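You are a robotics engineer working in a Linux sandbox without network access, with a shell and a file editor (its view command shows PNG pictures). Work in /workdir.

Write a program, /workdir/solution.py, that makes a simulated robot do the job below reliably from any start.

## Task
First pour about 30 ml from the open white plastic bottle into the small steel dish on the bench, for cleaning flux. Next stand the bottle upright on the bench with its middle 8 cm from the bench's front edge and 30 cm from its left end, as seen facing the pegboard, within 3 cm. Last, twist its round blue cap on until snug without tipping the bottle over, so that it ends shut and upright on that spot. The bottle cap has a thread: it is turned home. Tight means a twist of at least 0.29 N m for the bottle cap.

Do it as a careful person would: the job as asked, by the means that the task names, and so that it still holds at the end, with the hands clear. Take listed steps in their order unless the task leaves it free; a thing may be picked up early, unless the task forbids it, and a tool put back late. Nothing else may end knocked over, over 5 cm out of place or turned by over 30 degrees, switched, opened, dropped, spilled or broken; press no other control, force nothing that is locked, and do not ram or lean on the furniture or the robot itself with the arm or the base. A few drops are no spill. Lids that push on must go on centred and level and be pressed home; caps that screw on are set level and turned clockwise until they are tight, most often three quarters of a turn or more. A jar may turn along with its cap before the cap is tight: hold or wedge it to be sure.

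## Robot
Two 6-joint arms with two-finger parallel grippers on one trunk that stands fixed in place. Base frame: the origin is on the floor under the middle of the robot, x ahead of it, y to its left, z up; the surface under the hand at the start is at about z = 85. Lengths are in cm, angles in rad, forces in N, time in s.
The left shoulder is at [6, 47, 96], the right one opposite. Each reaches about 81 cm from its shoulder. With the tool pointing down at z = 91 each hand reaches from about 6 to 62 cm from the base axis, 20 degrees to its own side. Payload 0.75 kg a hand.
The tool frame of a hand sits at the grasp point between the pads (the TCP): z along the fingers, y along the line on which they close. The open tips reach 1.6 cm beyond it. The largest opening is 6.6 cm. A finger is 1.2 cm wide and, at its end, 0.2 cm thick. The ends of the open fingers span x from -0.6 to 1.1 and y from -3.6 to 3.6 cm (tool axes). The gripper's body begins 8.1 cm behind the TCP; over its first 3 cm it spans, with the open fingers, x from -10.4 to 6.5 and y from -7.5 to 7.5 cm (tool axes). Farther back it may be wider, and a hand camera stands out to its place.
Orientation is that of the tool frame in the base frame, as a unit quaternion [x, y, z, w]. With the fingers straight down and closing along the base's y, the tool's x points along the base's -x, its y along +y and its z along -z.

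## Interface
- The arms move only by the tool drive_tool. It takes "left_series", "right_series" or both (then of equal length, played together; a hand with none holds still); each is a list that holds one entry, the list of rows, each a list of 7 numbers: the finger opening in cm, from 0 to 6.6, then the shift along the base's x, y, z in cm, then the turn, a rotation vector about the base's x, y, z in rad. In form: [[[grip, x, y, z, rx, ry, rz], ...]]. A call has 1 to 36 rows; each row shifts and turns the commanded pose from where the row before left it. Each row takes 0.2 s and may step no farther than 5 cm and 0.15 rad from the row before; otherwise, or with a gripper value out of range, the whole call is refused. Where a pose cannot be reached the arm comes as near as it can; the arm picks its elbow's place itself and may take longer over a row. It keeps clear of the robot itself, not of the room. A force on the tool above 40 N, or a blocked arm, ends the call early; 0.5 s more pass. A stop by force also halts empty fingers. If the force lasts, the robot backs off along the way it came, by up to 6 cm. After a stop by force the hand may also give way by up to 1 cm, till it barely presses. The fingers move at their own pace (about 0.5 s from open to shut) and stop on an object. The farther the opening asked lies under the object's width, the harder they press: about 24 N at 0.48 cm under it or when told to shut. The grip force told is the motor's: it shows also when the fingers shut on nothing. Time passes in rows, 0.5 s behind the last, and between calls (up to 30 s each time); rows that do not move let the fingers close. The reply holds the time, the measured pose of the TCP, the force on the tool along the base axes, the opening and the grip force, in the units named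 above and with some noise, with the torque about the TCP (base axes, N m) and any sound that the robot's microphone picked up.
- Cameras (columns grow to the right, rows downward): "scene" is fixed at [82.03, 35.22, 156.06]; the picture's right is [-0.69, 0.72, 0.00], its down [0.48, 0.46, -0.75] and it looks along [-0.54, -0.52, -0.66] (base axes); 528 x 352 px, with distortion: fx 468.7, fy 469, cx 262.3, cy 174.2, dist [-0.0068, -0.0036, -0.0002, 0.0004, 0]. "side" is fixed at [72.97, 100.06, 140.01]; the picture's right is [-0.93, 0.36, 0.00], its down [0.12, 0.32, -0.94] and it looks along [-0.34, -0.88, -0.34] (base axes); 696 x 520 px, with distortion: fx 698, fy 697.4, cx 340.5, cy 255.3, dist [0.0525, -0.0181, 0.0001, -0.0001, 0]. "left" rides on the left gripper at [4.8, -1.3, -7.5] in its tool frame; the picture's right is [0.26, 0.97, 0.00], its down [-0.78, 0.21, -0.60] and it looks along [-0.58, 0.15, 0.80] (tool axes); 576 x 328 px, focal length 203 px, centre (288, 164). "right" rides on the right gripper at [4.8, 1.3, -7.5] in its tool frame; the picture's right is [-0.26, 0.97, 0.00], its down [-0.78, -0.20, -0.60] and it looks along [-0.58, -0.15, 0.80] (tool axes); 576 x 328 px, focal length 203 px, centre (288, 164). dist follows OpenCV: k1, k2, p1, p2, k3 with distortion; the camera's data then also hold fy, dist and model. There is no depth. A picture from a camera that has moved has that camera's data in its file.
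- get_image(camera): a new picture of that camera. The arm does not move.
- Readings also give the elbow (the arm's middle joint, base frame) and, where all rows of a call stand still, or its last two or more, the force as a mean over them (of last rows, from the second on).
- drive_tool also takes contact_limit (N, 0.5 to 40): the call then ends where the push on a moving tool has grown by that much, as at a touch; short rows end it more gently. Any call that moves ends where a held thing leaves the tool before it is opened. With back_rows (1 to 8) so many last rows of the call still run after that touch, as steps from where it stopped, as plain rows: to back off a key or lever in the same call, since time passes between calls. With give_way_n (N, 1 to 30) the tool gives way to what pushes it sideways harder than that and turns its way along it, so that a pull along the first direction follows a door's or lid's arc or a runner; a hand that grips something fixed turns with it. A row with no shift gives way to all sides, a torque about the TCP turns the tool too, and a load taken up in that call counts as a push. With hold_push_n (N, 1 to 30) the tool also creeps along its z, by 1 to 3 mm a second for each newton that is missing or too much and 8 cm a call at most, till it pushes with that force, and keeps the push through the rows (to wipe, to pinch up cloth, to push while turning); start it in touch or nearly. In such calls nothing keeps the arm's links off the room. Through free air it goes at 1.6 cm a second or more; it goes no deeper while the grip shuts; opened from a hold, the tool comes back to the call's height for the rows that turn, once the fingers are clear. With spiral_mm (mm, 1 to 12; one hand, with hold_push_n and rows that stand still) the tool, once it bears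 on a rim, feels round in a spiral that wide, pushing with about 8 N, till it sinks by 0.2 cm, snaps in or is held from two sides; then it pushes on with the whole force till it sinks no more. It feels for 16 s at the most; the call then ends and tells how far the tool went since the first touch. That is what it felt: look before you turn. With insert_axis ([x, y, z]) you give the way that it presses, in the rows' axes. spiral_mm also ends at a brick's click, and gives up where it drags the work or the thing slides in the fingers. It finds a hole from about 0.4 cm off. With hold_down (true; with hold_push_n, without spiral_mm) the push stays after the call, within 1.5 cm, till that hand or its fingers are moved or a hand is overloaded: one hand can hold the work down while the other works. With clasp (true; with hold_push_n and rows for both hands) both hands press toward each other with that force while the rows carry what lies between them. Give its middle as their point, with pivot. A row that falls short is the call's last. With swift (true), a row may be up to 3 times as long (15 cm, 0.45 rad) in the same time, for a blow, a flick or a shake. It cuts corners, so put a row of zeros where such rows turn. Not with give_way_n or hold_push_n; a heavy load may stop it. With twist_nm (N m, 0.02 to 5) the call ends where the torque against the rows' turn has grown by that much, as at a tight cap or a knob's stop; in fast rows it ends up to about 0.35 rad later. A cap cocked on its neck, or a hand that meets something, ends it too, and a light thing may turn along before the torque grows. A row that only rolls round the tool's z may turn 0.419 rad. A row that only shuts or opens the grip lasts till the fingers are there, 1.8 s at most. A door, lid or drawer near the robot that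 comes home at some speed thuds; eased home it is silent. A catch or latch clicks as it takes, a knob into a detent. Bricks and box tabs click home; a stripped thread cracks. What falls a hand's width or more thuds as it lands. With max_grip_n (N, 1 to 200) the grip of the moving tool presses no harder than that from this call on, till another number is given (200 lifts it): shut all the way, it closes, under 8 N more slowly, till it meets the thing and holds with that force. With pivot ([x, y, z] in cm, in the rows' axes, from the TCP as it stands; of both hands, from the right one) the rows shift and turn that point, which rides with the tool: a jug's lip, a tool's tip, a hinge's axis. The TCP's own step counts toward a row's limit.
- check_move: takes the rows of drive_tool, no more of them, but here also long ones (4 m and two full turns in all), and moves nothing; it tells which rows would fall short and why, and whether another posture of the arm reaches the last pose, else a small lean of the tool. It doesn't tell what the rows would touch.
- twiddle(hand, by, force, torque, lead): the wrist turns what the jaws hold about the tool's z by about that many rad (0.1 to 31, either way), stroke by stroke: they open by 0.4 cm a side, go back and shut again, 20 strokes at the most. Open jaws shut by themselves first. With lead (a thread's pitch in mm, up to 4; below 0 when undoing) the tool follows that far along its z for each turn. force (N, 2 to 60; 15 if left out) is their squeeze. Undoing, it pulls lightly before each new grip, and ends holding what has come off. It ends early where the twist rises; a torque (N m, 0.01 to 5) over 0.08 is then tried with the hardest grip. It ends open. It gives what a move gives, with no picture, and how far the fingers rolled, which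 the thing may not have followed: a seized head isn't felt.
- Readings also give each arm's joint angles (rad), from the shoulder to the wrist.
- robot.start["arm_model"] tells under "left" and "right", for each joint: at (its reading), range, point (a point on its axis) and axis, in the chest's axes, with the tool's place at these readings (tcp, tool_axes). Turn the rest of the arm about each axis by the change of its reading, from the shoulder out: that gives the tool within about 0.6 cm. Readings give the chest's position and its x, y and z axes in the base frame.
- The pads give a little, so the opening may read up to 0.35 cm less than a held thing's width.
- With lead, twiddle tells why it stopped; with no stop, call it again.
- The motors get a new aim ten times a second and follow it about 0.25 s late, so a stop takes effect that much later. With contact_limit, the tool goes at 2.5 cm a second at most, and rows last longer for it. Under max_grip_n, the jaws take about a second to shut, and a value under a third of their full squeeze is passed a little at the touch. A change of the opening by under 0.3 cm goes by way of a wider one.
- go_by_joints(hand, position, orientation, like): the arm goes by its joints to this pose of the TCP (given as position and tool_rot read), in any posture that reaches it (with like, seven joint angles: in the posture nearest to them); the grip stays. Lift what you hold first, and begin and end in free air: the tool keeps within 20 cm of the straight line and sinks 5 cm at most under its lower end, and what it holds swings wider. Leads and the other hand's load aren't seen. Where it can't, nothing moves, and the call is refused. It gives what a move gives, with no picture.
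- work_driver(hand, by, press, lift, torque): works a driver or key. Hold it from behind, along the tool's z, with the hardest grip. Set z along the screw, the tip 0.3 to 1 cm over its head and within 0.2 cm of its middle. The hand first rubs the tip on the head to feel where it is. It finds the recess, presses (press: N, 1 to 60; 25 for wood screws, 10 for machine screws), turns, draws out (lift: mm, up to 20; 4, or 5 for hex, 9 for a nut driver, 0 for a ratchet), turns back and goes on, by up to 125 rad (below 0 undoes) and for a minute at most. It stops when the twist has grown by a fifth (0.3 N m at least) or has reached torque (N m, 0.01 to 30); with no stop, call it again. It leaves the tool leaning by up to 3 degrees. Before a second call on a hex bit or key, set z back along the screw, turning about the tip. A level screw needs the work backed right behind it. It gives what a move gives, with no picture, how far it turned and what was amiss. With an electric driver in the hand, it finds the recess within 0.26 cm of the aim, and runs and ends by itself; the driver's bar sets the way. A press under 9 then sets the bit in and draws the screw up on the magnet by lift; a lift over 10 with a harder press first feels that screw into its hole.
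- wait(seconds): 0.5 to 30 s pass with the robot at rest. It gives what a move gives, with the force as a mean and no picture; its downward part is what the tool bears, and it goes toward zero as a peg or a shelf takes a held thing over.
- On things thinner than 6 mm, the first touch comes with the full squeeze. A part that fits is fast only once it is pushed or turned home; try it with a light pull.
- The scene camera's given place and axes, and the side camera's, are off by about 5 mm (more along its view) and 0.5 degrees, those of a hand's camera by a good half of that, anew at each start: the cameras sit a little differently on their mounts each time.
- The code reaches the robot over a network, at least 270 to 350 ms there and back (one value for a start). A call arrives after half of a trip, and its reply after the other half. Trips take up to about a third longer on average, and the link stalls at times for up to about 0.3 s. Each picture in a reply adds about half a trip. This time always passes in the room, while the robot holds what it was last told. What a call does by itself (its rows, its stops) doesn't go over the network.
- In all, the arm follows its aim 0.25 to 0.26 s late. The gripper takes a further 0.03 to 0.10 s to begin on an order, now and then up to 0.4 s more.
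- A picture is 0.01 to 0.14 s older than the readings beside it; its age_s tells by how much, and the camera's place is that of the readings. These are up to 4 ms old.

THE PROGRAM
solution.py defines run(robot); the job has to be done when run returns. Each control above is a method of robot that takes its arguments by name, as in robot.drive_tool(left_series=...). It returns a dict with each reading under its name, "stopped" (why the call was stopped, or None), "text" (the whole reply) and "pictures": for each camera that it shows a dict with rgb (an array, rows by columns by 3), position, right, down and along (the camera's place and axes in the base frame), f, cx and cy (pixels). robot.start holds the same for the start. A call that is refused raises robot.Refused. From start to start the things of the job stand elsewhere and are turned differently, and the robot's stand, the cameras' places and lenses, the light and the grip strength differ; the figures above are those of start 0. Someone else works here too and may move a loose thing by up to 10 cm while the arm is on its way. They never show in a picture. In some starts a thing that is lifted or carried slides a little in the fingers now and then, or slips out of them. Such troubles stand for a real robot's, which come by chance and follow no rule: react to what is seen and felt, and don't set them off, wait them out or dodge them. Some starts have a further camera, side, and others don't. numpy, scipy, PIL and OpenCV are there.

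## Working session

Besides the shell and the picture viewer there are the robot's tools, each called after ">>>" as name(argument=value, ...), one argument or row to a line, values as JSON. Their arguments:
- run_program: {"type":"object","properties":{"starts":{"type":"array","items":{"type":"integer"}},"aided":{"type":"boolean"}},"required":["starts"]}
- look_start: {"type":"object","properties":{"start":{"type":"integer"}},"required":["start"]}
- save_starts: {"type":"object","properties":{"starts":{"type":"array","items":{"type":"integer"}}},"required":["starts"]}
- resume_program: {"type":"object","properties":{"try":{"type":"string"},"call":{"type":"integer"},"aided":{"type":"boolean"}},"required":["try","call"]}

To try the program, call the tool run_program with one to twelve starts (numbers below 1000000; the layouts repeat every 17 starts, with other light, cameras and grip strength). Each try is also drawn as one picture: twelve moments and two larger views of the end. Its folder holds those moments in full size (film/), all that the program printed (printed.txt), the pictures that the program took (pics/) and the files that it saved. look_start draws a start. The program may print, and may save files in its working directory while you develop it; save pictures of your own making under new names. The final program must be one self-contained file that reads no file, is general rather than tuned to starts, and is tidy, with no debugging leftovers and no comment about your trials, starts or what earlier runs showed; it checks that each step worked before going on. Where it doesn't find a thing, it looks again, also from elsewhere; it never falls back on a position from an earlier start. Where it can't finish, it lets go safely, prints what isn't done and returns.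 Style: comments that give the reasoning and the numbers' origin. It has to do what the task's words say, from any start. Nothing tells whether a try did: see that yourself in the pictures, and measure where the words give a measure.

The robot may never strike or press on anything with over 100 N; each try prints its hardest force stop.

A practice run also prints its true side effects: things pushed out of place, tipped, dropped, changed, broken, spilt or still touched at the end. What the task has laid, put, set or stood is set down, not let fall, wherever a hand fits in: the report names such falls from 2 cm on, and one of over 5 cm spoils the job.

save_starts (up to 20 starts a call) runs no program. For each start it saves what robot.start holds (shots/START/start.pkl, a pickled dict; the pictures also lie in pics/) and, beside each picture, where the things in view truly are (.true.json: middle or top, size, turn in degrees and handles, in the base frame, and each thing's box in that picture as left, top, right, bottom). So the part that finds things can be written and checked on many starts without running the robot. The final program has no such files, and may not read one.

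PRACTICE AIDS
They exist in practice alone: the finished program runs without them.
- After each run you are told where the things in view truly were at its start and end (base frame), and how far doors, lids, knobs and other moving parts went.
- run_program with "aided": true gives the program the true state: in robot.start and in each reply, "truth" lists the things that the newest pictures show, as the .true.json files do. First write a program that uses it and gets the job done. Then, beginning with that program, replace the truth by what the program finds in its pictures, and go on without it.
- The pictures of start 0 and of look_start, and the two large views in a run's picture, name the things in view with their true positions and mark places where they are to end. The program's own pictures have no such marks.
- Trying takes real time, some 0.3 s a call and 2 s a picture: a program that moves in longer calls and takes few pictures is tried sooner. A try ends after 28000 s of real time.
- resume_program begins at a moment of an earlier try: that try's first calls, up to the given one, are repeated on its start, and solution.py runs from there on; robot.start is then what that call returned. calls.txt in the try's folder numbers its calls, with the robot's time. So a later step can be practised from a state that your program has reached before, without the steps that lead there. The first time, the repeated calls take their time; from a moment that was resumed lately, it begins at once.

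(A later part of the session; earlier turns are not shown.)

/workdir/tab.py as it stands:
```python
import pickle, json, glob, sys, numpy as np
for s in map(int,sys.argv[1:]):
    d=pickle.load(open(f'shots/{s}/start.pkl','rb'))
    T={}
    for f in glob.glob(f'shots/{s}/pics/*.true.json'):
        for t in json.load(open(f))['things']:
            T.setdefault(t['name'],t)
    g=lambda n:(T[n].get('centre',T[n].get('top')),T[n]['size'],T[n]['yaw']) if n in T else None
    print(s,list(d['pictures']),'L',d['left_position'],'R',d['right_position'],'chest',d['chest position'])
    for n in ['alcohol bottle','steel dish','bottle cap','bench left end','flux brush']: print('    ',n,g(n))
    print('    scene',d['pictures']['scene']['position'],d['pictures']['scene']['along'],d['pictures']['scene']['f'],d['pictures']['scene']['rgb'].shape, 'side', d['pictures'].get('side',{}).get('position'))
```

View /tmp/a.png

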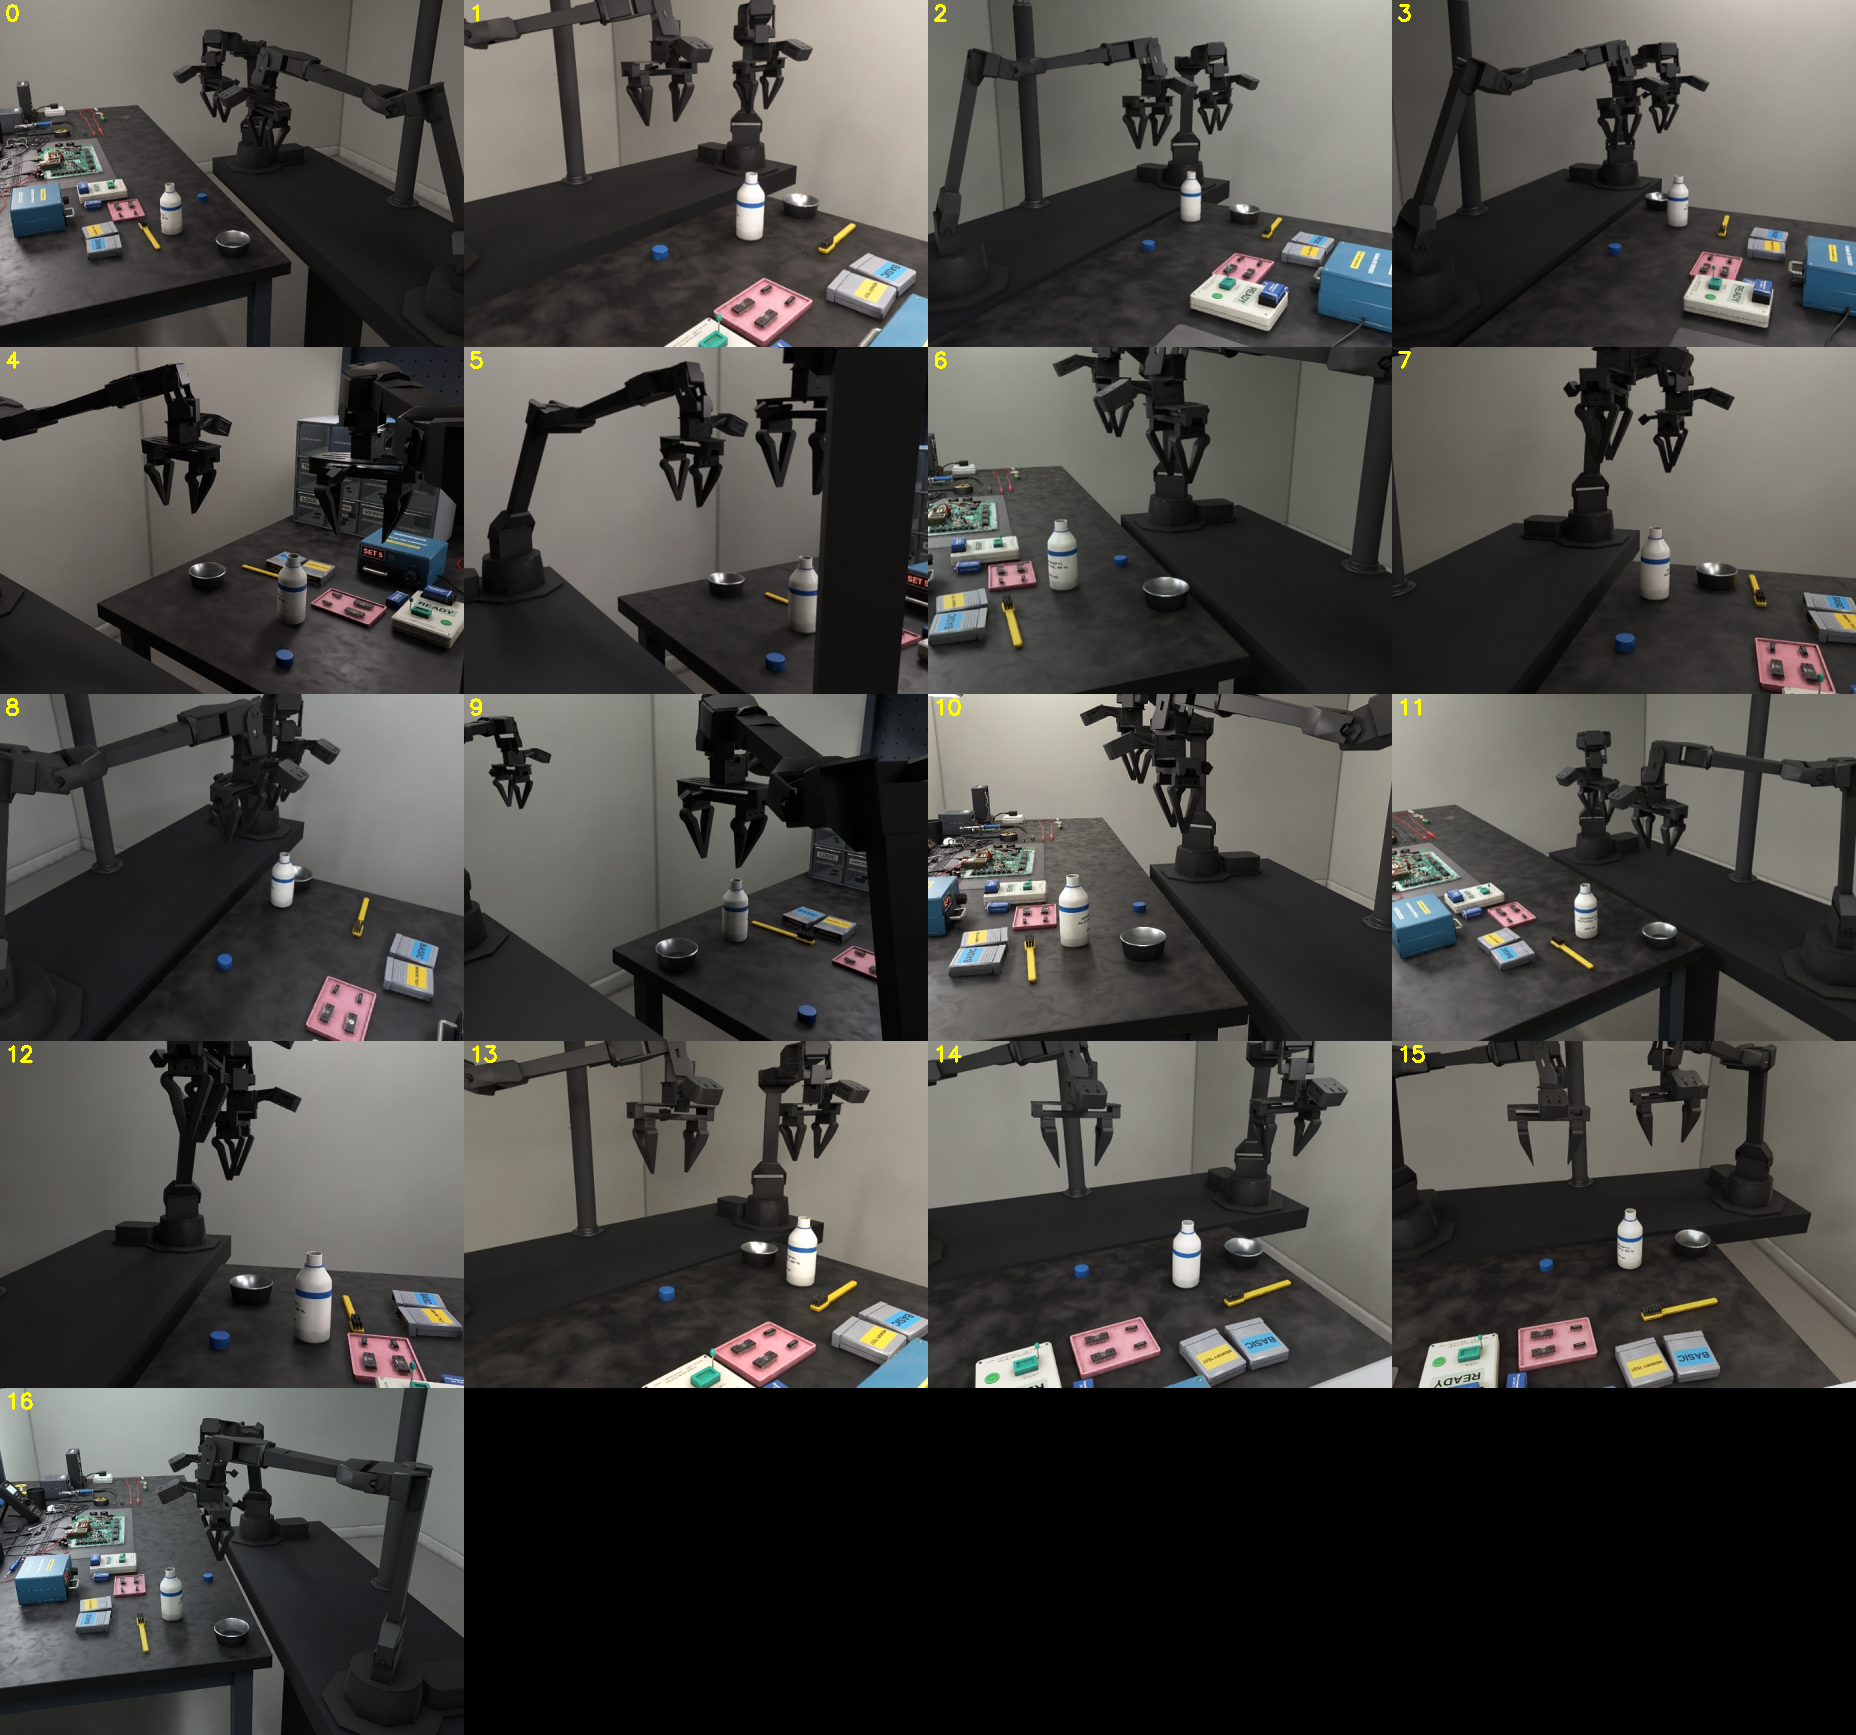

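View /tmp/b.png

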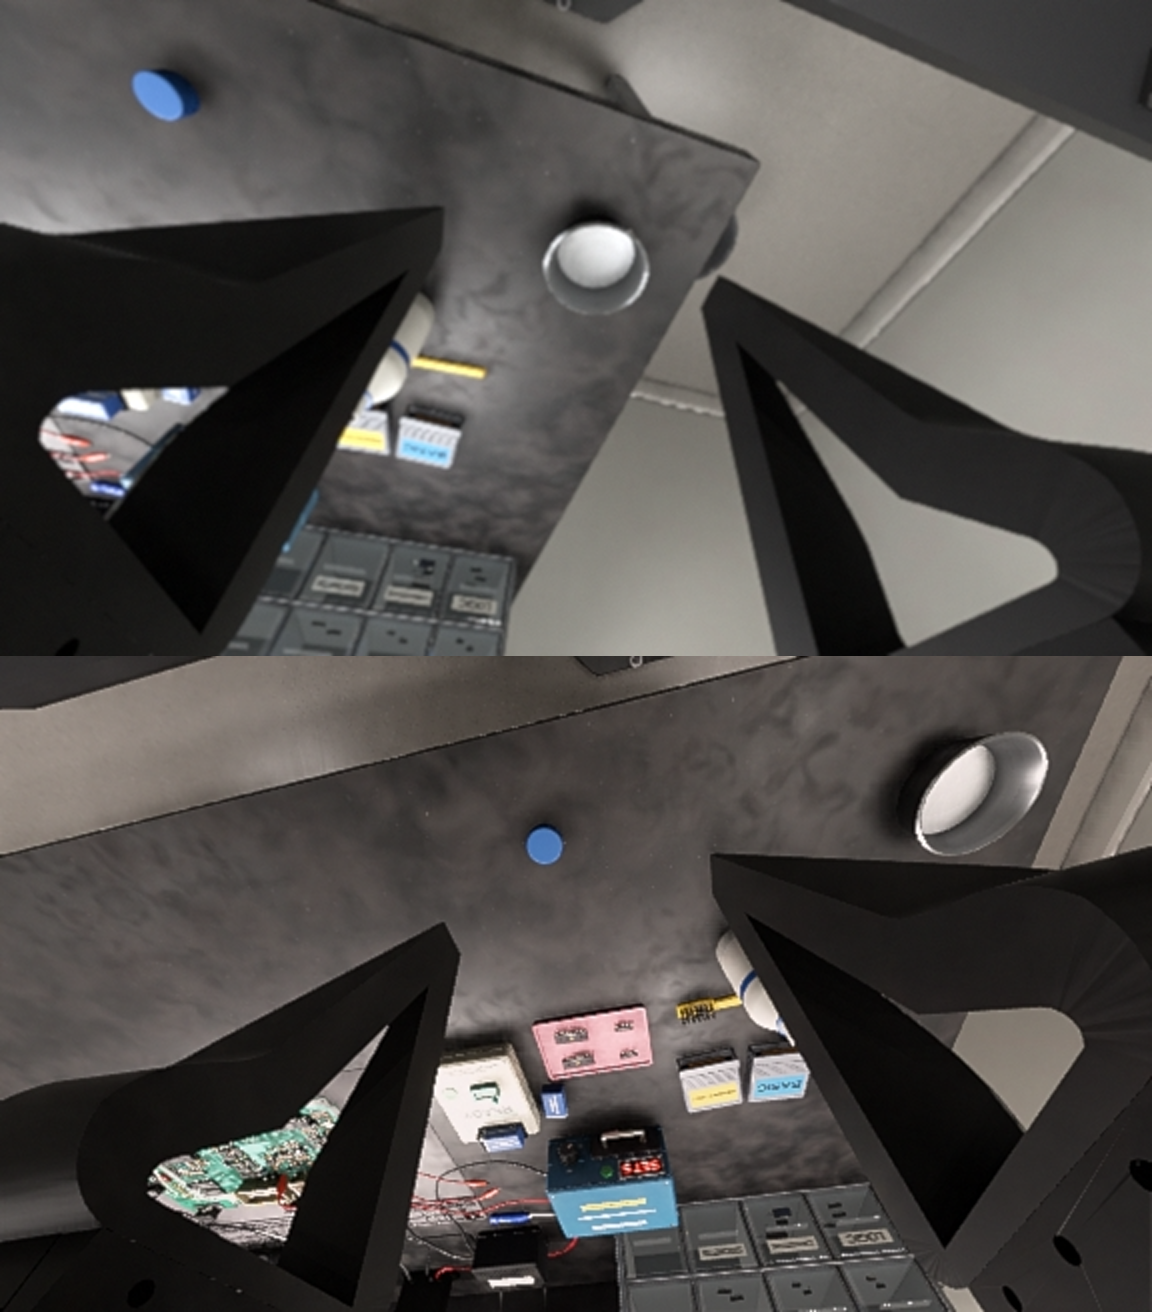

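>>> save_starts(
  starts=[17,18,19,20,21,22,23,24,25,26,27,28,29,30,31,32,33,34,35,36],
)

```text
shots/17: start.pkl, pics/000_scene.true.json, pics/000_right.true.json, pics/000_left.true.json, pics/000_side.true.json
shots/18: start.pkl, pics/000_scene.true.json, pics/000_right.true.json, pics/000_left.true.json, pics/000_side.true.json
shots/19: start.pkl, pics/000_scene.true.json, pics/000_right.true.json, pics/000_left.true.json, pics/000_side.true.json
shots/20: start.pkl, pics/000_scene.true.json, pics/000_right.true.json, pics/000_left.true.json, pics/000_side.true.json
shots/21: start.pkl, pics/000_scene.true.json, pics/000_right.true.json, pics/000_left.true.json, pics/000_side.true.json
shots/22: start.pkl, pics/000_scene.true.json, pics/000_right.true.json, pics/000_left.true.json, pics/000_side.true.json
shots/23: start.pkl, pics/000_scene.true.json, pics/000_right.true.json, pics/000_left.true.json, pics/000_side.true.json
shots/24: start.pkl, pics/000_scene.true.json, pics/000_right.true.json, pics/000_left.true.json, pics/000_side.true.json
shots/25: start.pkl, pics/000_scene.true.json, pics/000_right.true.json, pics/000_left.true.json, pics/000_side.true.json
shots/26: start.pkl, pics/000_scene.true.json, pics/000_right.true.json, pics/000_left.true.json, pics/000_side.true.json
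shots/27: start.pkl, pics/000_scene.true.json, pics/000_right.true.json, pics/000_left.true.json, pics/000_side.true.json
shots/28: start.pkl, pics/000_scene.true.json, pics/000_right.true.json, pics/000_left.true.json, pics/000_side.true.json
shots/29: start.pkl, pics/000_scene.true.json, pics/000_right.true.json, pics/000_left.true.json, pics/000_side.true.json
shots/30: start.pkl, pics/000_scene.true.json, pics/000_right.true.json, pics/000_left.true.json, pics/000_side.true.json
shots/31: start.pkl, pics/000_scene.true.json, pics/000_right.true.json, pics/000_left.true.json, pics/000_side.true.json
shots/32: start.pkl, pics/000_scene.true.json, pics/000_right.true.json, pics/000_left.true.json, pics/000_side.true.json
shots/33: start.pkl, pics/000_scene.true.json, pics/000_right.true.json, pics/000_left.true.json, pics/000_side.true.json
shots/34: start.pkl, pics/000_scene.true.json, pics/000_right.true.json, pics/000_left.true.json, pics/000_side.true.json
shots/35: start.pkl, pics/000_scene.true.json, pics/000_right.true.json, pics/000_left.true.json, pics/000_side.true.json
shots/36: start.pkl, pics/000_scene.true.json, pics/000_right.true.json, pics/000_left.true.json, pics/000_side.true.json
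```

```bash
cd /workdir; python3 tab.py 17 18 19 20 26 31 34 35; python3 - <<'E'
import cv2, numpy as np, pickle, json
ims=[]
for s,c in [(12,'side'),(1,'side'),(10,'side'),(6,'side'),(4,'side'),(4,'scene'),(11,'scene'),(0,'scene')]:
    d=pickle.load(open(f'/workdir/shots/{s}/start.pkl','rb'))
    T={t['name']:t for t in json.load(open(f'/workdir/shots/{s}/pics/000_{c}.true.json'))['things']}
    im=d['pictures'][c]['rgb'][:,:,::-1]
    col=[]
    for n,h in (('alcohol bottle',80),('steel dish',45),('bottle cap',20)):
        b=T[n]['box']; cx=(b[0]+b[2])//2; cy=(b[1]+b[3])//2
        w=h if n!='alcohol bottle' else h//2
        p=cv2.getRectSubPix(im,(2*w,2*h),(cx,cy))
        col.append(cv2.resize(p,(220,220*h//w),interpolation=cv2.INTER_CUBIC))
    ims.append(np.vstack(col))
cv2.imwrite('/tmp/a.png',np.hstack(ims))
E
```

```text
17 ['scene', 'right', 'left', 'side'] L [27.38, 9.72, 108.76] R [28.98, -20.42, 114.05] chest [0.0, -0.0, 95.99]
     alcohol bottle ([48.3, -4.0, 91.4], [5.2, 5.2, 12.8], 78.0)
     steel dish ([37.6, 10.8, 86.6], [8.0, 7.8, 3.3], -155.0)
     bottle cap ([35.0, -20.0, 85.8], [2.8, 2.8, 1.6], -90.0)
     bench left end ([46.0, 0.0, 85.0], [34.0, 26.0], -90.0)
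     flux brush ([54.2, -3.2, 86.0], [15.0, 1.8, 2.0], -86.0)
    scene [ 55.66  40.8  167.64] [-0.2386 -0.5423 -0.8056] 468.7 (352, 528, 3) side [  32.63 -110.12  140.25]
18 ['scene', 'right', 'left', 'side'] L [30.48, 18.18, 108.83] R [27.62, -8.86, 108.77] chest [0.0, 0.0, 96.0]
     alcohol bottle ([41.1, 3.0, 91.4], [5.2, 5.2, 12.8], -84.0)
     steel dish ([42.1, 20.4, 86.6], [8.0, 7.8, 3.3], 90.0)
     bottle cap ([35.0, -15.0, 85.8], [2.8, 2.8, 1.6], -90.0)
     bench left end ([46.0, 5.0, 85.0], [34.0, 26.0], -90.0)
     flux brush ([54.2, 14.0, 86.0], [15.0, 1.8, 2.0], -86.0)
    scene [ 73.33 -86.92 162.48] [-0.3951  0.7371 -0.5483] 468.7 (352, 528, 3) side [ 48.95 111.08 139.8 ]
19 ['scene', 'right', 'left', 'side'] L [30.15, 18.62, 111.2] R [27.89, -7.82, 108.73] chest [0.0, -0.01, 96.01]
     alcohol bottle ([28.4, 8.2, 91.4], [5.2, 5.2, 12.8], 166.0)
     steel dish ([40.8, 14.9, 86.6], [8.0, 7.8, 3.3], 1.0)
     bottle cap ([30.0, -15.0, 85.8], [2.8, 2.8, 1.6], -90.0)
     bench left end ([41.0, 5.0, 85.0], [34.0, 26.0], -90.0)
     flux brush ([49.2, 12.5, 86.0], [15.0, 1.8, 2.0], -86.0)
    scene [ 84.62  29.76 152.49] [-0.6701 -0.3896 -0.6319] 467.2 (352, 528, 3) side [ 75.41 -57.53 128.48]
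20 ['scene', 'right', 'left', 'side'] L [34.81, 23.33, 108.85] R [28.13, -6.95, 108.79] chest [0.0, 0.0, 96.01]
     alcohol bottle ([37.6, 8.4, 91.4], [5.2, 5.2, 12.8], 119.0)
     steel dish ([28.8, 20.5, 86.6], [8.0, 7.8, 3.3], 87.0)
     bottle cap ([30.0, -15.0, 85.8], [2.8, 2.8, 1.6], -90.0)
     bench left end ([41.0, 5.0, 85.0], [34.0, 26.0], -90.0)
     flux brush ([49.2, 11.1, 86.0], [15.0, 1.8, 2.0], -86.0)
    scene [ 71.37  44.96 155.98] [-0.5413 -0.5237 -0.6578] 468.7 (352, 528, 3) side [-34.16  48.04 118.08]
26 ['scene', 'right', 'left', 'side'] L [33.32, 71.15, 107.69] R [31.05, -17.14, 108.88] chest [-0.01, -0.01, 96.01]
     alcohol bottle ([48.5, 5.9, 91.4], [5.2, 5.2, 12.8], 82.0)
     steel dish ([32.5, 6.5, 86.6], [8.0, 7.8, 3.3], 39.0)
     bottle cap ([35.0, -20.0, 85.8], [2.8, 2.8, 1.6], -90.0)
     bench left end ([46.0, 0.0, 85.0], [34.0, 26.0], -90.0)
     flux brush ([57.0, 0.0, 86.0], [15.0, 1.8, 2.0], -86.0)
    scene [ 96.41  25.55 178.87] [-0.6214  0.0151 -0.7833] 445.4 (352, 528, 3) side [ 78.56 106.08 135.98]
31 ['scene', 'right', 'left', 'side'] L [33.99, 24.43, 108.85] R [28.73, -3.91, 108.73] chest [-0.01, 0.01, 96.0]
     alcohol bottle ([40.4, 8.2, 91.4], [5.2, 5.2, 12.8], -100.0)
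     steel dish ([37.6, 23.3, 86.6], [8.0, 7.8, 3.3], -161.0)
     bottle cap ([30.0, -10.0, 85.8], [2.8, 2.8, 1.6], -90.0)
     bench left end ([41.0, 10.0, 85.0], [34.0, 26.0], -90.0)
     flux brush ([49.2, 19.0, 86.0], [15.0, 1.8, 2.0], -86.0)
    scene [ 72.04 -46.52 143.51] [-0.4989  0.6563 -0.566 ] 387.8 (352, 528, 3) side [ 91.7   48.16 127.38]
34 ['scene', 'right', 'left', 'side'] L [28.44, 5.97, 111.01] R [34.31, -23.94, 108.87] chest [-0.01, 0.01, 96.0]
     alcohol bottle ([48.3, -4.0, 91.4], [5.2, 5.2, 12.8], 78.0)
     steel dish ([37.6, 10.8, 86.6], [8.0, 7.8, 3.3], -155.0)
     bottle cap ([35.0, -20.0, 85.8], [2.8, 2.8, 1.6], -90.0)
     bench left end ([46.0, 0.0, 85.0], [34.0, 26.0], -90.0)
     flux brush ([54.2, -3.2, 86.0], [15.0, 1.8, 2.0], -86.0)
    scene [ 85.98  44.07 193.52] [-0.4222 -0.4578 -0.7824] 468.7 (352, 528, 3) side [-20.71 -53.14 129.64]
35 ['scene', 'right', 'left', 'side'] L [26.7, 11.4, 108.83] R [27.75, -8.48, 108.72] chest [0.01, -0.0, 95.99]
     alcohol bottle ([41.1, 3.0, 91.4], [5.2, 5.2, 12.8], -84.0)
     steel dish ([42.1, 20.4, 86.6], [8.0, 7.8, 3.3], 90.0)
     bottle cap ([35.0, -15.0, 85.8], [2.8, 2.8, 1.6], -90.0)
     bench left end ([46.0, 5.0, 85.0], [34.0, 26.0], -90.0)
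     flux brush ([54.2, 14.0, 86.0], [15.0, 1.8, 2.0], -86.0)
    scene [ 78.94  56.2  143.29] [-0.5368 -0.6513 -0.5363] 468.7 (352, 528, 3) side [ 57.36 -65.41 136.31]
```

View /tmp/a.png

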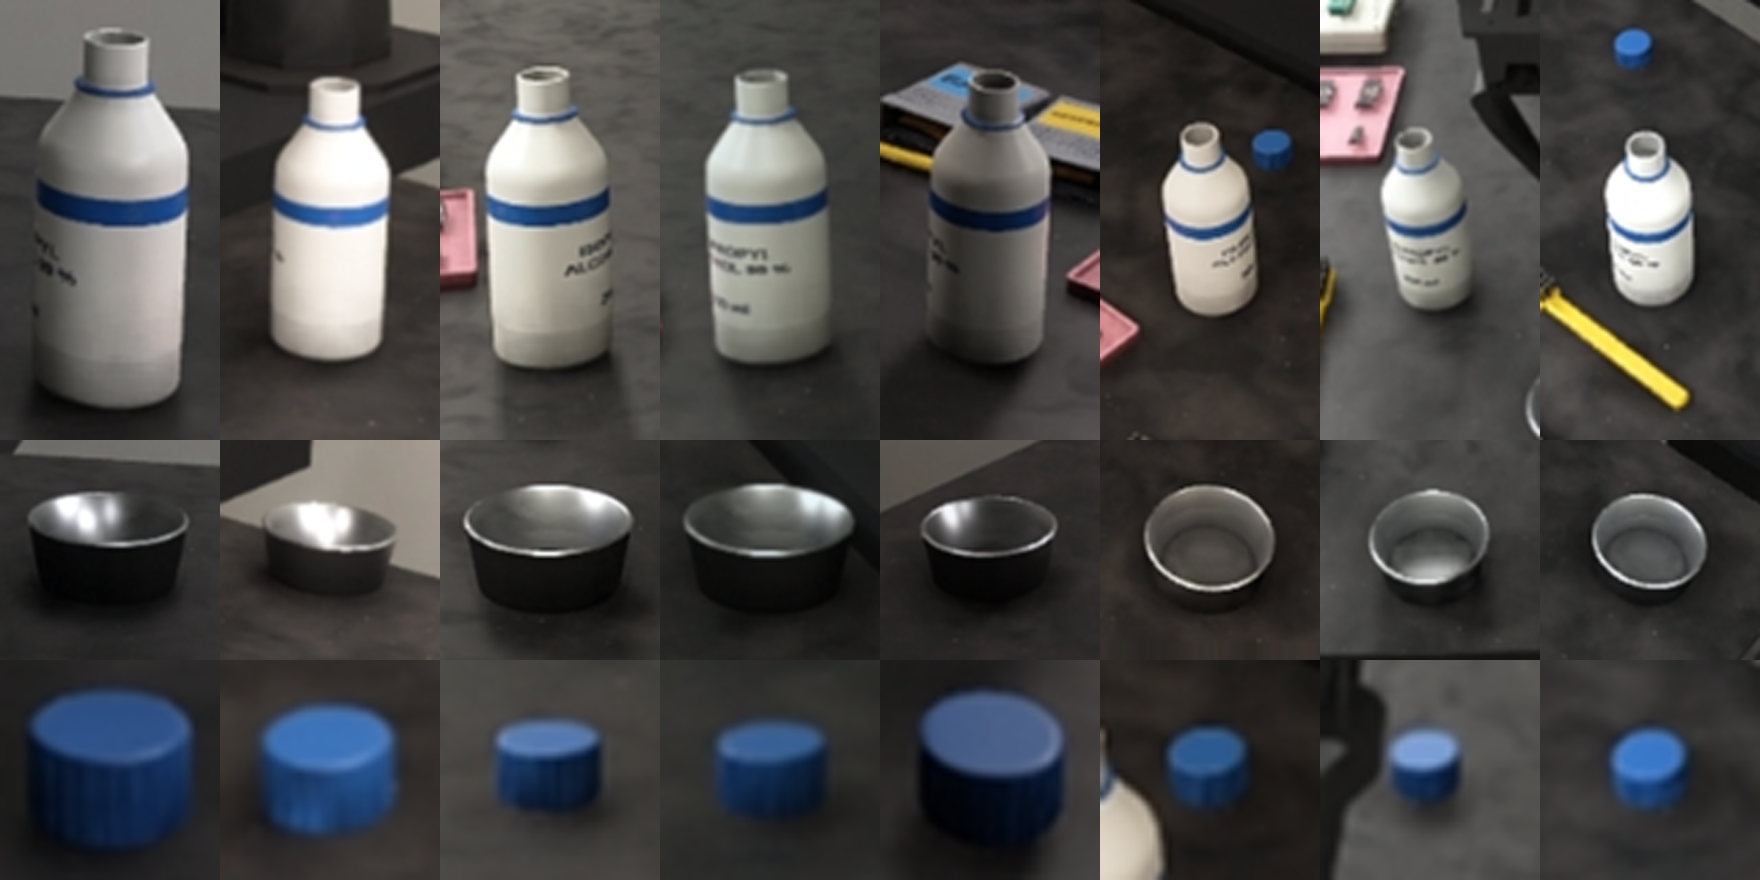

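```bash
cd /workdir; cat > pnp.py <<'E'
import pickle, json, numpy as np
from scipy.optimize import least_squares
from scipy.spatial.transform import Rotation as Rot
def corners(t):
    c=np.array(t['centre']); sx,sy,sz=t['size']; a=np.radians(t['yaw'])
    if t['name'] in ('alcohol bottle','bottle cap','steel dish'):
        return None
    P=np.array([[i*sx/2,j*sy/2,k*sz/2] for i in(-1,1) for j in (-1,1) for k in (-1,1)])
    return P@Rot.from_euler('z',a).as_matrix().T+c
for s in range(0,24):
    d=pickle.load(open(f'shots/{s}/start.pkl','rb'))
    for c in ('left','right'):
        p=d['pictures'][c]
        T=[t for t in json.load(open(f'shots/{s}/pics/000_{c}.true.json'))['things'] if 'box' in t and 'size' in t and t.get('tilt')==0]
        R0=np.array([p['right'],p['down'],p['along']]).T; c0=np.array(p['position'])
        obs=[]
        for t in T:
            b=t['box']
            if min(b)<=0 or b[2]>=575 or b[3]>=327: continue
            P=corners(t)
            if P is None:
                if t['name']!='bottle cap': continue
                a=np.linspace(0,6.28,24); P=np.array([[1.4*np.cos(x),1.4*np.sin(x),z] for x in a for z in(-.8,.8)])+t['centre']
            obs.append((P,b))
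        if len(obs)<3: continue
        tcp=np.array(d[c+'_position'])
        def res(x):
            Q=Rot.from_rotvec(x[:3]).as_matrix()
            R=Q@R0; cc=tcp+Q@(c0-tcp)+x[3:]
            r=[]
            for P,b in obs:
                q=(P-cc)@R; u=q[:,:2]/q[:,2:]*p['f']+[p['cx'],p['cy']]
                r+=list((u.min(0)+u.max(0))/2-[(b[0]+b[2])/2,(b[1]+b[3])/2])
            return np.r_[r,x[3:]*.3]
        o=least_squares(res,np.zeros(6),loss='soft_l1')
        print(s,c,len(obs),'rot deg',np.degrees(o.x[:3]).round(1),'tcp off',o.x[3:].round(2),'rms',np.sqrt(np.mean(o.fun**2)).round(2))
E
python3 pnp.py
cat > solution.py <<'E'
import numpy as np, time
def run(robot):
    print([a for a in dir(robot) if not a.startswith('_')])
    print(robot.start.get('truth'))
    def show(r):
        print({k:v for k,v in r.items() if k not in ('pictures','truth','text')}, list(r.get('pictures',{})), 'truth' in r)
    r=robot.drive_tool(left_series=[[[6.6,0,0,1,0,0,0]]*3]); show(r); print(r['text'])
    for i in range(3):
        r=robot.drive_tool(left_series=[[[6.6,0,0,0,0,0,0]]*2]); print(r['time_s'],r['left_position'],r['left_tool_rot'])
    for i in range(6):
        r=robot.drive_tool(left_series=[[[6.6,0.1,0,0,0,0,0]]]); print(r['time_s'],r['left_position'],r['left_tool_rot'])
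    for i in range(6):
        r=robot.drive_tool(left_series=[[[6.6,-0.1,0,0,0,0,0]]]); print(r['time_s'],r['left_position'],r['left_tool_rot'])
    r=robot.check_move(left_series=[[[6.6,10,0,0,0,0,0],[6.6,60,0,0,0,0,0]]]); print(r)
    r=robot.get_image(camera='left'); show(r); print(r['text']); print(r['truth'])
    r=robot.wait(seconds=1); show(r)
E
```

```text
0 left 4 rot deg [ -7.6   3.8 -11.5] tcp off [ 8.61  1.35 -3.62] rms 10.18
0 right 9 rot deg [-0.4  7.4  2. ] tcp off [1.37 1.45 4.03] rms 4.67
1 right 6 rot deg [ 1.7 -1.4 -1.4] tcp off [-0.43  0.05 -0.11] rms 0.19
2 right 8 rot deg [-3.5  0.6 -0.9] tcp off [1.26 0.61 1.05] rms 0.23
3 right 8 rot deg [-2.3 -3.  -5.6] tcp off [1.47 1.8  0.54] rms 1.36
4 left 5 rot deg [-2.1  3.  -3. ] tcp off [2.42 2.08 2.1 ] rms 8.43
4 right 6 rot deg [-4.   2.5 -0. ] tcp off [0.74 0.52 2.33] rms 3.86
5 left 4 rot deg [-11.1  25.7  -4.3] tcp off [13.93  6.28  6.88] rms 7.14
5 right 10 rot deg [ 2.5 -6.7 -3.8] tcp off [-2.11  1.41 -3.85] rms 5.57
6 left 6 rot deg [-7.8 12.6 -3.6] tcp off [5.93 6.52 0.92] rms 9.5
6 right 9 rot deg [-1.5 -0.4  0.8] tcp off [0.12 0.06 1.2 ] rms 0.33
7 left 3 rot deg [-1.  -5.1 -4.3] tcp off [ 3.81  0.54 -6.37] rms 0.77
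7 right 8 rot deg [-1.7  1.7  2. ] tcp off [0.79 0.23 1.68] rms 0.57
8 left 4 rot deg [ 6.5 14.9 -1.5] tcp off [ 1.08 -3.13 14.82] rms 8.66
8 right 8 rot deg [-1.5  4.4 -2. ] tcp off [0.77 1.16 0.83] rms 2.05
9 right 6 rot deg [-1.7  1.8 -2.1] tcp off [1.04 2.11 2.77] rms 1.46
10 left 5 rot deg [-14.2  13.6 -16. ] tcp off [12.6   8.23 -4.11] rms 9.91
10 right 8 rot deg [-2.3 -0.5  2. ] tcp off [ 0.49  0.06 -0.02] rms 0.18
11 right 8 rot deg [-0.2  3.8  0.2] tcp off [ 0.38 -0.12  0.72] rms 0.3
12 left 3 rot deg [-13.   16.7 -14.6] tcp off [12.77  6.79 -2.82] rms 1.48
12 right 8 rot deg [-0.5  2.5  1.1] tcp off [0.07 0.1  0.25] rms 0.18
13 left 3 rot deg [ 21.1 -21.1  14.3] tcp off [-11.19 -18.99  -4.28] rms 3.3
13 right 8 rot deg [-3.1  1.7 -7.7] tcp off [1.13 0.22 0.9 ] rms 0.28
14 left 3 rot deg [ 0.6 -0.5 -2.3] tcp off [ 0.66 -0.5   0.29] rms 0.09
14 right 8 rot deg [-4.9 -2.2  0.8] tcp off [1.31 0.21 0.88] rms 0.56
15 left 5 rot deg [-11.4  12.5 -13.5] tcp off [12.3   8.14 -4.96] rms 5.76
15 right 8 rot deg [-3.2 -0.3 -0. ] tcp off [0.53 0.56 1.26] rms 0.45
16 right 9 rot deg [-2.7  2.3  1.4] tcp off [0.91 0.   0.6 ] rms 0.76
17 right 6 rot deg [0.3 8.4 3.5] tcp off [2.47 0.93 4.73] rms 5.62
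18 right 6 rot deg [ 1.  -0.6 -1.5] tcp off [ 0.12  0.39 -0.1 ] rms 0.11
19 left 3 rot deg [ 17.9 -16.7  17.7] tcp off [ -8.98 -16.62  -2.07] rms 3.55
19 right 8 rot deg [-3.9  0.7 -1.2] tcp off [1.36 1.36 1.05] rms 1.22
20 left 3 rot deg [ 15.  -14.4  13.7] tcp off [ -4.8  -15.14  -3.75] rms 1.68
20 right 8 rot deg [-2.7 -3.1 -5.5] tcp off [0.95 2.89 0.98] rms 1.31
21 right 7 rot deg [-8.6 -4.7 -7. ] tcp off [ 0.31  4.45 -3.56] rms 3.87
22 left 3 rot deg [ 15.8 -21.3  -5.1] tcp off [-12.66  -5.87  -2.46] rms 11.9
22 right 9 rot deg [ 2.  -0.2 -2.9] tcp off [-0.11  0.69 -0.17] rms 0.33
23 right 9 rot deg [-1.1  3.1  0.9] tcp off [ 1.71 -0.04  2.73] rms 6.42
```

>>> run_program(
  starts=[0],
  aided=true,
)

```text
start 0: the program ran to its end; ended at 20 s after 19 calls; force stops 0; side effects: none; picture: runs/003_start0/film.png
truly, at the start (base frame, cm): alcohol bottle middle [48.3, -4.0, 91.4], turned 78.0 degrees; steel dish middle [37.6, 10.8, 86.6], turned -155.0 degrees; bench left end top [46.0, 0.0, 85.0], turned -90.0 degrees; bottle cap middle [35.0, -20.0, 85.8], turned -90.0 degrees; spare memory chip middle [55.2, -16.5, 85.8], turned -95.0 degrees; windowed chip middle [55.3, -22.2, 85.9], turned -92.0 degrees; flux brush middle [54.2, -3.2, 86.0], turned -86.0 degrees; chip tray middle [57.2, -20.0, 85.4], turned -90.0 degrees; tester socket lever middle [58.5, -31.1, 90.1], turned to 0.0 degrees (shut 0.0, open 85.0); spare memory chip middle [59.2, -16.5, 85.8], turned -86.0 degrees; windowed chip middle [59.1, -22.2, 85.9], turned -87.0 degrees; test key middle [59.2, -37.0, 87.8], slid to -0.0 (shut 0.0, open 0.2); memory chip tester middle [61.7, -34.0, 87.2], turned -90.0 degrees; block battery middle [65.1, -26.4, 85.8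], turned -6.0 degrees; cartridge middle [65.9, -7.7, 86.0], turned -85.0 degrees; cartridge middle [65.9, -0.2, 86.0], turned -93.0 degrees
truly, at the end (base frame, cm): alcohol bottle middle [48.3, -4.0, 91.4], turned 78.0 degrees; steel dish middle [37.6, 10.8, 86.6], turned -155.0 degrees; bench left end top [46.0, 0.0, 85.0], turned -90.0 degrees; bottle cap middle [35.0, -20.0, 85.8], turned -90.0 degrees; spare memory chip middle [55.2, -16.5, 85.8], turned -95.0 degrees; windowed chip middle [55.3, -22.2, 85.9], turned -92.0 degrees; flux brush middle [54.2, -3.2, 86.0], turned -86.0 degrees; chip tray middle [57.2, -20.0, 85.4], turned -90.0 degrees; tester socket lever middle [58.5, -31.1, 90.1], turned to 0.0 degrees (shut 0.0, open 85.0); spare memory chip middle [59.2, -16.5, 85.8], turned -86.0 degrees; windowed chip middle [59.1, -22.2, 85.9], turned -87.0 degrees; test key middle [59.2, -37.0, 87.8], slid to -0.0 (shut 0.0, open 0.2); memory chip tester middle [61.7, -34.0, 87.2], turned -90.0 degrees; block battery middle [65.1, -26.4, 85.8], turned -6.0 degrees; cartridge middle [65.9, -7.7, 86.0], turned -85.0 degrees
truly, parts that move: tester socket lever turns from 0 (shut) to 85 (open) degrees: 0 at the start, 0 to 0 on the way, 0 at the end; test key slides from 0 (shut) to 2 (open) mm: -0 at the start, -0 to -0 on the way, -0 at the end
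ilt': 0, 'foot_top_z': [85.0, 86.6]}, {'name': 'spare memory chip', 'centre': [55.2, -16.5, 85.8], 'size': [2.0, 0.8, 0.7], 'yaw': -95.0, 'tilt': 0, 'foot_top_z': [85.5, 86.2]}, {'name': 'windowed chip', 'centre': [55.3, -22.2, 85.9], 'size': [3.7, 1.5, 0.7], 'yaw': -92.0, 'tilt': 0, 'foot_top_z': [85.5, 86.2]}, {'name': 'flux brush', 'centre': [54.2, -3.2, 86.0], 'size': [15.0, 1.8, 2.0], 'yaw': -86.0, 'tilt': 0, 'foot_top_z': [85.0, 87.0]}, {'name': 'chip tray', 'centre': [57.2, -20.0, 85.4], 'size': [12.0, 8.4, 0.9], 'yaw': -90.0, 'tilt': 0, 'foot_top_z': [85.0, 85.9]}, {'name': 'tester socket lever', 'centre': [58.5, -31.1, 90.1], 'moves': 'turns', 'axis': [0.0, -1.0, 0.0], 'pivot': [58.5, -31.1, 88.3], 'now': 0.0, 'shut_open': [0.0, 85.0]}, {'name': 'spare memory chip', 'centre': [59.2, -16.5, 85.8], 'size': [2.0, 0.8, 0.7], 'yaw': -86.0, 'tilt': 0, 'foot_top_z': [85.5, 86.2]}, {'name': 'windowed chip', 'centre': [59.1, -22.2, 85.9], 'size': [3.7, 1.5, 0.7], 'yaw': -87.0, 'tilt': 0, 'foot_top_z': [85.5, 86.2]}, {'name': 'test key', 'centre': [59.2, -37.0, 87.8], 'handles': [[59.2, -37.0, 87.9]], 'moves': 'slides', 'axis': [0.0, 0.0, -1.0], 'now': -0.0, 'shut_open': [0.0, 0.2]}, {'name': 'memory chip tester', 'centre': [61.7, -34.0, 87.2], 'size': [10.0, 13.5, 4.4], 'yaw': -90.0, 'tilt': 0, 'foot_top_z': [85.0, 89.4]}, {'name': 'block battery', 'centre': [65.1, -26.4, 85.8], 'size': [4.5, 2.6, 1.7], 'yaw': -6.0, 'tilt': 0, 'foot_top_z': [85.0, 86.7]}, {'name': 'cartridge', 'centre': [65.9, -7.7, 86.0], 'size': [6.5, 2.1, 6.8], 'yaw': -85.0, 'tilt': 90, 'foot_top_z': [85.0, 87.1]}]
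{'stopped': None, 'time_s': 19.6, 'left_position': [28.21, 7.24, 111.66], 'left_tool_rot': [0.002, 1.0, 0.007, -0.004], 'left_wrist_force': [5.2, -6.7, 5.2], 'left_mean force': [4.79, -6.47, 5.43], 'left_wrist_torque': [0.17, 0.12, -0.04], 'left_opening': 6.59, 'left_finger_force': 0.1, 'left_joint angles': [1.061, 0.429, 0.0, 0.773, -0.002, 1.957, 1.058], 'left_elbow': [14.7, 31.3, 120.8], 'right_position': [31.26, -16.76, 110.99], 'right_tool_rot': [-0.001, 1.0, -0.005, -0.003], 'right_wrist_force': [-0.4, -1.3, -1.1], 'right_mean force': [-0.56, -0.75, -0.54], 'right_wrist_torque': [0.06, 0.01, 0.0], 'right_opening': 6.61, 'right_finger_force': 0.2, 'right_joint angles': [0.876, 0.147, 0.0, 1.218, -0.002, 1.789, 0.874], 'right_elbow': [12.55, -39.17, 124.83], 'chest position': [0.01, -0.02, 95.99], 'chest axes': [[1.0, 0.0, 0.0], [0.0, 1.0, 0.0], [0.0, 0.0, 1.0]]} [] True
```

```bash
cd /workdir; ls -R runs/003_start0 | head -40; cut -c1-700 runs/003_start0/printed.txt; cat runs/003_start0/calls.txt | head -5
```

```text
runs/003_start0:
calls.txt
film
film.png
pics
printed.txt
solution.py

runs/003_start0/film:
00_0s.png
01_0s.png
02_6s.png
03_6s.png
04_6s.png
05_11s.png
06_11s.png
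07_16s.png
08_16s.png
09_16s.png
10_20s.png
11_20s.png

runs/003_start0/pics:
000_left.json
000_left.png
000_right.json
000_right.png
000_scene.json
000_scene.png
000_side.json
000_side.png
021_left.json
021_left.png
['Refused', 'start']
[{'name': 'alcohol bottle', 'centre': [48.3, -4.0, 91.4], 'size': [5.2, 5.2, 12.8], 'yaw': 78.0, 'tilt': 0, 'foot_top_z': [85.0, 97.8]}, {'name': 'steel dish', 'centre': [37.6, 10.8, 86.6], 'size': [8.0, 7.8, 3.3], 'yaw': -155.0, 'tilt': 0, 'foot_top_z': [85.0, 88.3]}, {'name': 'bench left end', 'top': [46.0, 0.0, 85.0], 'size': [34.0, 26.0], 'yaw': -90.0}, {'name': 'bottle cap', 'centre': [35.0, -20.0, 85.8], 'size': [2.8, 2.8, 1.6], 'yaw': -90.0, 'tilt': 0, 'foot_top_z': [85.0, 86.6]}, {'name': 'spare memory chip', 'centre': [55.2, -16.5, 85.8], 'size': [2.0, 0.8, 0.7], 'yaw': -95.0, 'tilt': 0, 'foot_top_z': [85.5, 86.2]}, {'name': 'windowed chip', 'centre': [55.3, -22.2, 85.9], 'size': [3
{'stopped': None, 'time_s': 1.3, 'left_position': [27.99, 7.51, 111.98], 'left_tool_rot': [0.001, 1.0, 0.002, -0.001], 'left_wrist_force': [-11.5, 19.5, -14.2], 'left_wrist_torque': [-0.38, -0.14, 0.01], 'left_opening': 6.59, 'left_finger_force': 0.0, 'left_joint angles': [1.063, 0.403, 0.0, 0.803, 0.0, 1.939, 1.061], 'left_elbow': [14.46, 31.98, 121.04], 'right_position': [31.27, -16.77, 110.96], 'right_tool_rot': [-0.001, 1.0, -0.004, -0.003], 'right_wrist_force': [-2.4, -2.7, -2.3], 'right_wrist_torque': [0.19, -0.05, -0.02], 'right_opening': 6.61, 'right_finger_force': 0.1, 'right_joint angles': [0.876, 0.147, 0.0, 1.22, -0.002, 1.787, 0.874], 'right_elbow': [12.55, -39.17, 124.83], "lef
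time_s: 1.3
left_position: [27.99, 7.51, 111.98]
left_tool_rot: [0.001, 1.0, 0.002, -0.001]
left_wrist_force: [-11.5, 19.5, -14.2]
left_wrist_torque: [-0.38, -0.14, 0.01]
left_opening: 6.59
left_finger_force: 0.0
left_joint angles: [1.063, 0.403, 0.0, 0.803, 0.0, 1.939, 1.061]
left_elbow: [14.46, 31.98, 121.04]
right_position: [31.27, -16.77, 110.96]
right_tool_rot: [-0.001, 1.0, -0.004, -0.003]
right_wrist_force: [-2.4, -2.7, -2.3]
right_wrist_torque: [0.19, -0.05, -0.02]
right_opening: 6.61
right_finger_force: 0.1
right_joint angles: [0.876, 0.147, 0.0, 1.22, -0.002, 1.787, 0.874]
right_elbow: [12.55, -39.17, 124.83]
left joints allow a turn about the tool's z of: [4.014, -1.92]
chest position: [0.01, -0.02, 95.99]
chest axes: [[1.0, 0.0, 0.0], [0.0, 1.0, 0.0], [0.0, 0.0, 1.0]]
2.5 [28.0, 7.51, 112.02] [0.001, 1.0, 0.002, -0.001]
3.7 [28.01, 7.51, 112.03] [0.001, 1.0, 0.002, 0.0]
4.9 [28.01, 7.49, 112.04] [0.001, 1.0, 0.002, 0.0]
5.9 [28.08, 7.42, 112.07] [0.001, 1.0, 0.002, -0.001]
6.9 [28.08, 7.42, 112.08] [0.001, 1.0, 0.002, -0.001]
8.0 [28.14, 7.38, 112.12] [0.001, 1.0, 0.002, -0.001]
9.0 [28.26, 7.34, 112.09] [0.001, 1.0, 0.002, -0.001]
10.0 [28.43, 7.35, 112.12] [0.001, 1.0, 0.002, 0.0]
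11.0 [28.54, 7.33, 112.04] [0.001, 1.0, 0.003, -0.001]
12.0 [28.55, 7.33, 112.04] [0.001, 1.0, 0.003, -0.001]
13.0 [28.55, 7.33, 112.04] [0.001, 1.0, 0.003, -0.001]
14.0 [28.51, 7.31, 112.02] [0.001, 1.0, 0.003, -0.001]
15.0 [28.41, 7.27, 112.0] [0.001, 1.0, 0.003, -0.001]
16.0 [28.31, 7.27, 111.86] [0.001, 1.0, 0.005, -0.003]
17.0 [28.23, 7.25, 111.68] [0.001, 1.0, 0.007, -0.004]
{'stopped': None, 'text': 'left hand would fall short: row 1, 2 (row 1: joint 5 at its end (1 is at the shoulder); short by 3.8 cm and 0.0 rad; no clear posture reaches the last pose from here)', 'left hand would fall short': 'row 1, 2 (row 1: joint 5 at its end (1 is at the shoulder); short by 3.8 cm and 0.0 rad; no clear posture reaches the last pose from here)', 'truth': [{'name': 'alcohol bottle', 'centre': [48.3, -4.0, 91.4], 'size': [5.2, 5.2, 12.8], 'yaw': 78.0, 'tilt': 0, 'foot_top_z': [85.0, 97.8]}, {'name': 'steel dish', 'centre': [37.6, 10.8, 86.6], 'size': [8.0, 7.8, 3.3], 'yaw': -155.0, 'tilt': 0, 'foot_top_z': [85.0, 88.3]}, {'name': 'bench left end', 'top': [46.0, 0.0, 85.0], 
{'stopped': None, 'taken': ''} ['left'] True
taken
[{'name': 'alcohol bottle', 'centre': [48.3, -4.0, 91.4], 'size': [5.2, 5.2, 12.8], 'yaw': 78.0, 'tilt': 0, 'foot_top_z': [85.0, 97.8]}, {'name': 'steel dish', 'centre': [37.6, 10.8, 86.6], 'size': [8.0, 7.8, 3.3], 'yaw': -155.0, 'tilt': 0, 'foot_top_z': [85.0, 88.3]}, {'name': 'bench left end', 'top': [46.0, 0.0, 85.0], 'size': [34.0, 26.0], 'yaw': -90.0}, {'name': 'bottle cap', 'centre': [35.0, -20.0, 85.8], 'size': [2.8, 2.8, 1.6], 'yaw': -90.0, 'tilt': 0, 'foot_top_z': [85.0, 86.6]}, {'name': 'spare memory chip', 'centre': [55.2, -16.5, 85.8], 'size': [2.0, 0.8, 0.7], 'yaw': -95.0, 'tilt': 0, 'foot_top_z': [85.5, 86.2]}, {'name': 'windowed chip', 'centre':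 [55.3, -22.2, 85.9], 'size': [3
{'stopped': None, 'time_s': 19.6, 'left_position': [28.21, 7.24, 111.66], 'left_tool_rot': [0.002, 1.0, 0.007, -0.004], 'left_wrist_force': [5.2, -6.7, 5.2], 'left_mean force': [4.79, -6.47, 5.43], 'left_wrist_torque': [0.17, 0.12, -0.04], 'left_opening': 6.59, 'left_finger_force': 0.1, 'left_joint angles': [1.061, 0.429, 0.0, 0.773, -0.002, 1.957, 1.058], 'left_elbow': [14.7, 31.3, 120.8], 'right_position': [31.26, -16.76, 110.99], 'right_tool_rot': [-0.001, 1.0, -0.005, -0.003], 'right_wrist_force': [-0.4, -1.3, -1.1], 'right_mean force': [-0.56, -0.75, -0.54], 'right_wrist_torque': [0.06, 0.01, 0.0], 'right_opening': 6.61, 'right_finger_force': 0.2, 'right_joint angles': [0.876, 0.147, 0.
1 1.3 s drive_tool
2 2.5 s drive_tool
3 3.7 s drive_tool
4 4.9 s drive_tool
5 5.9 s drive_tool
```

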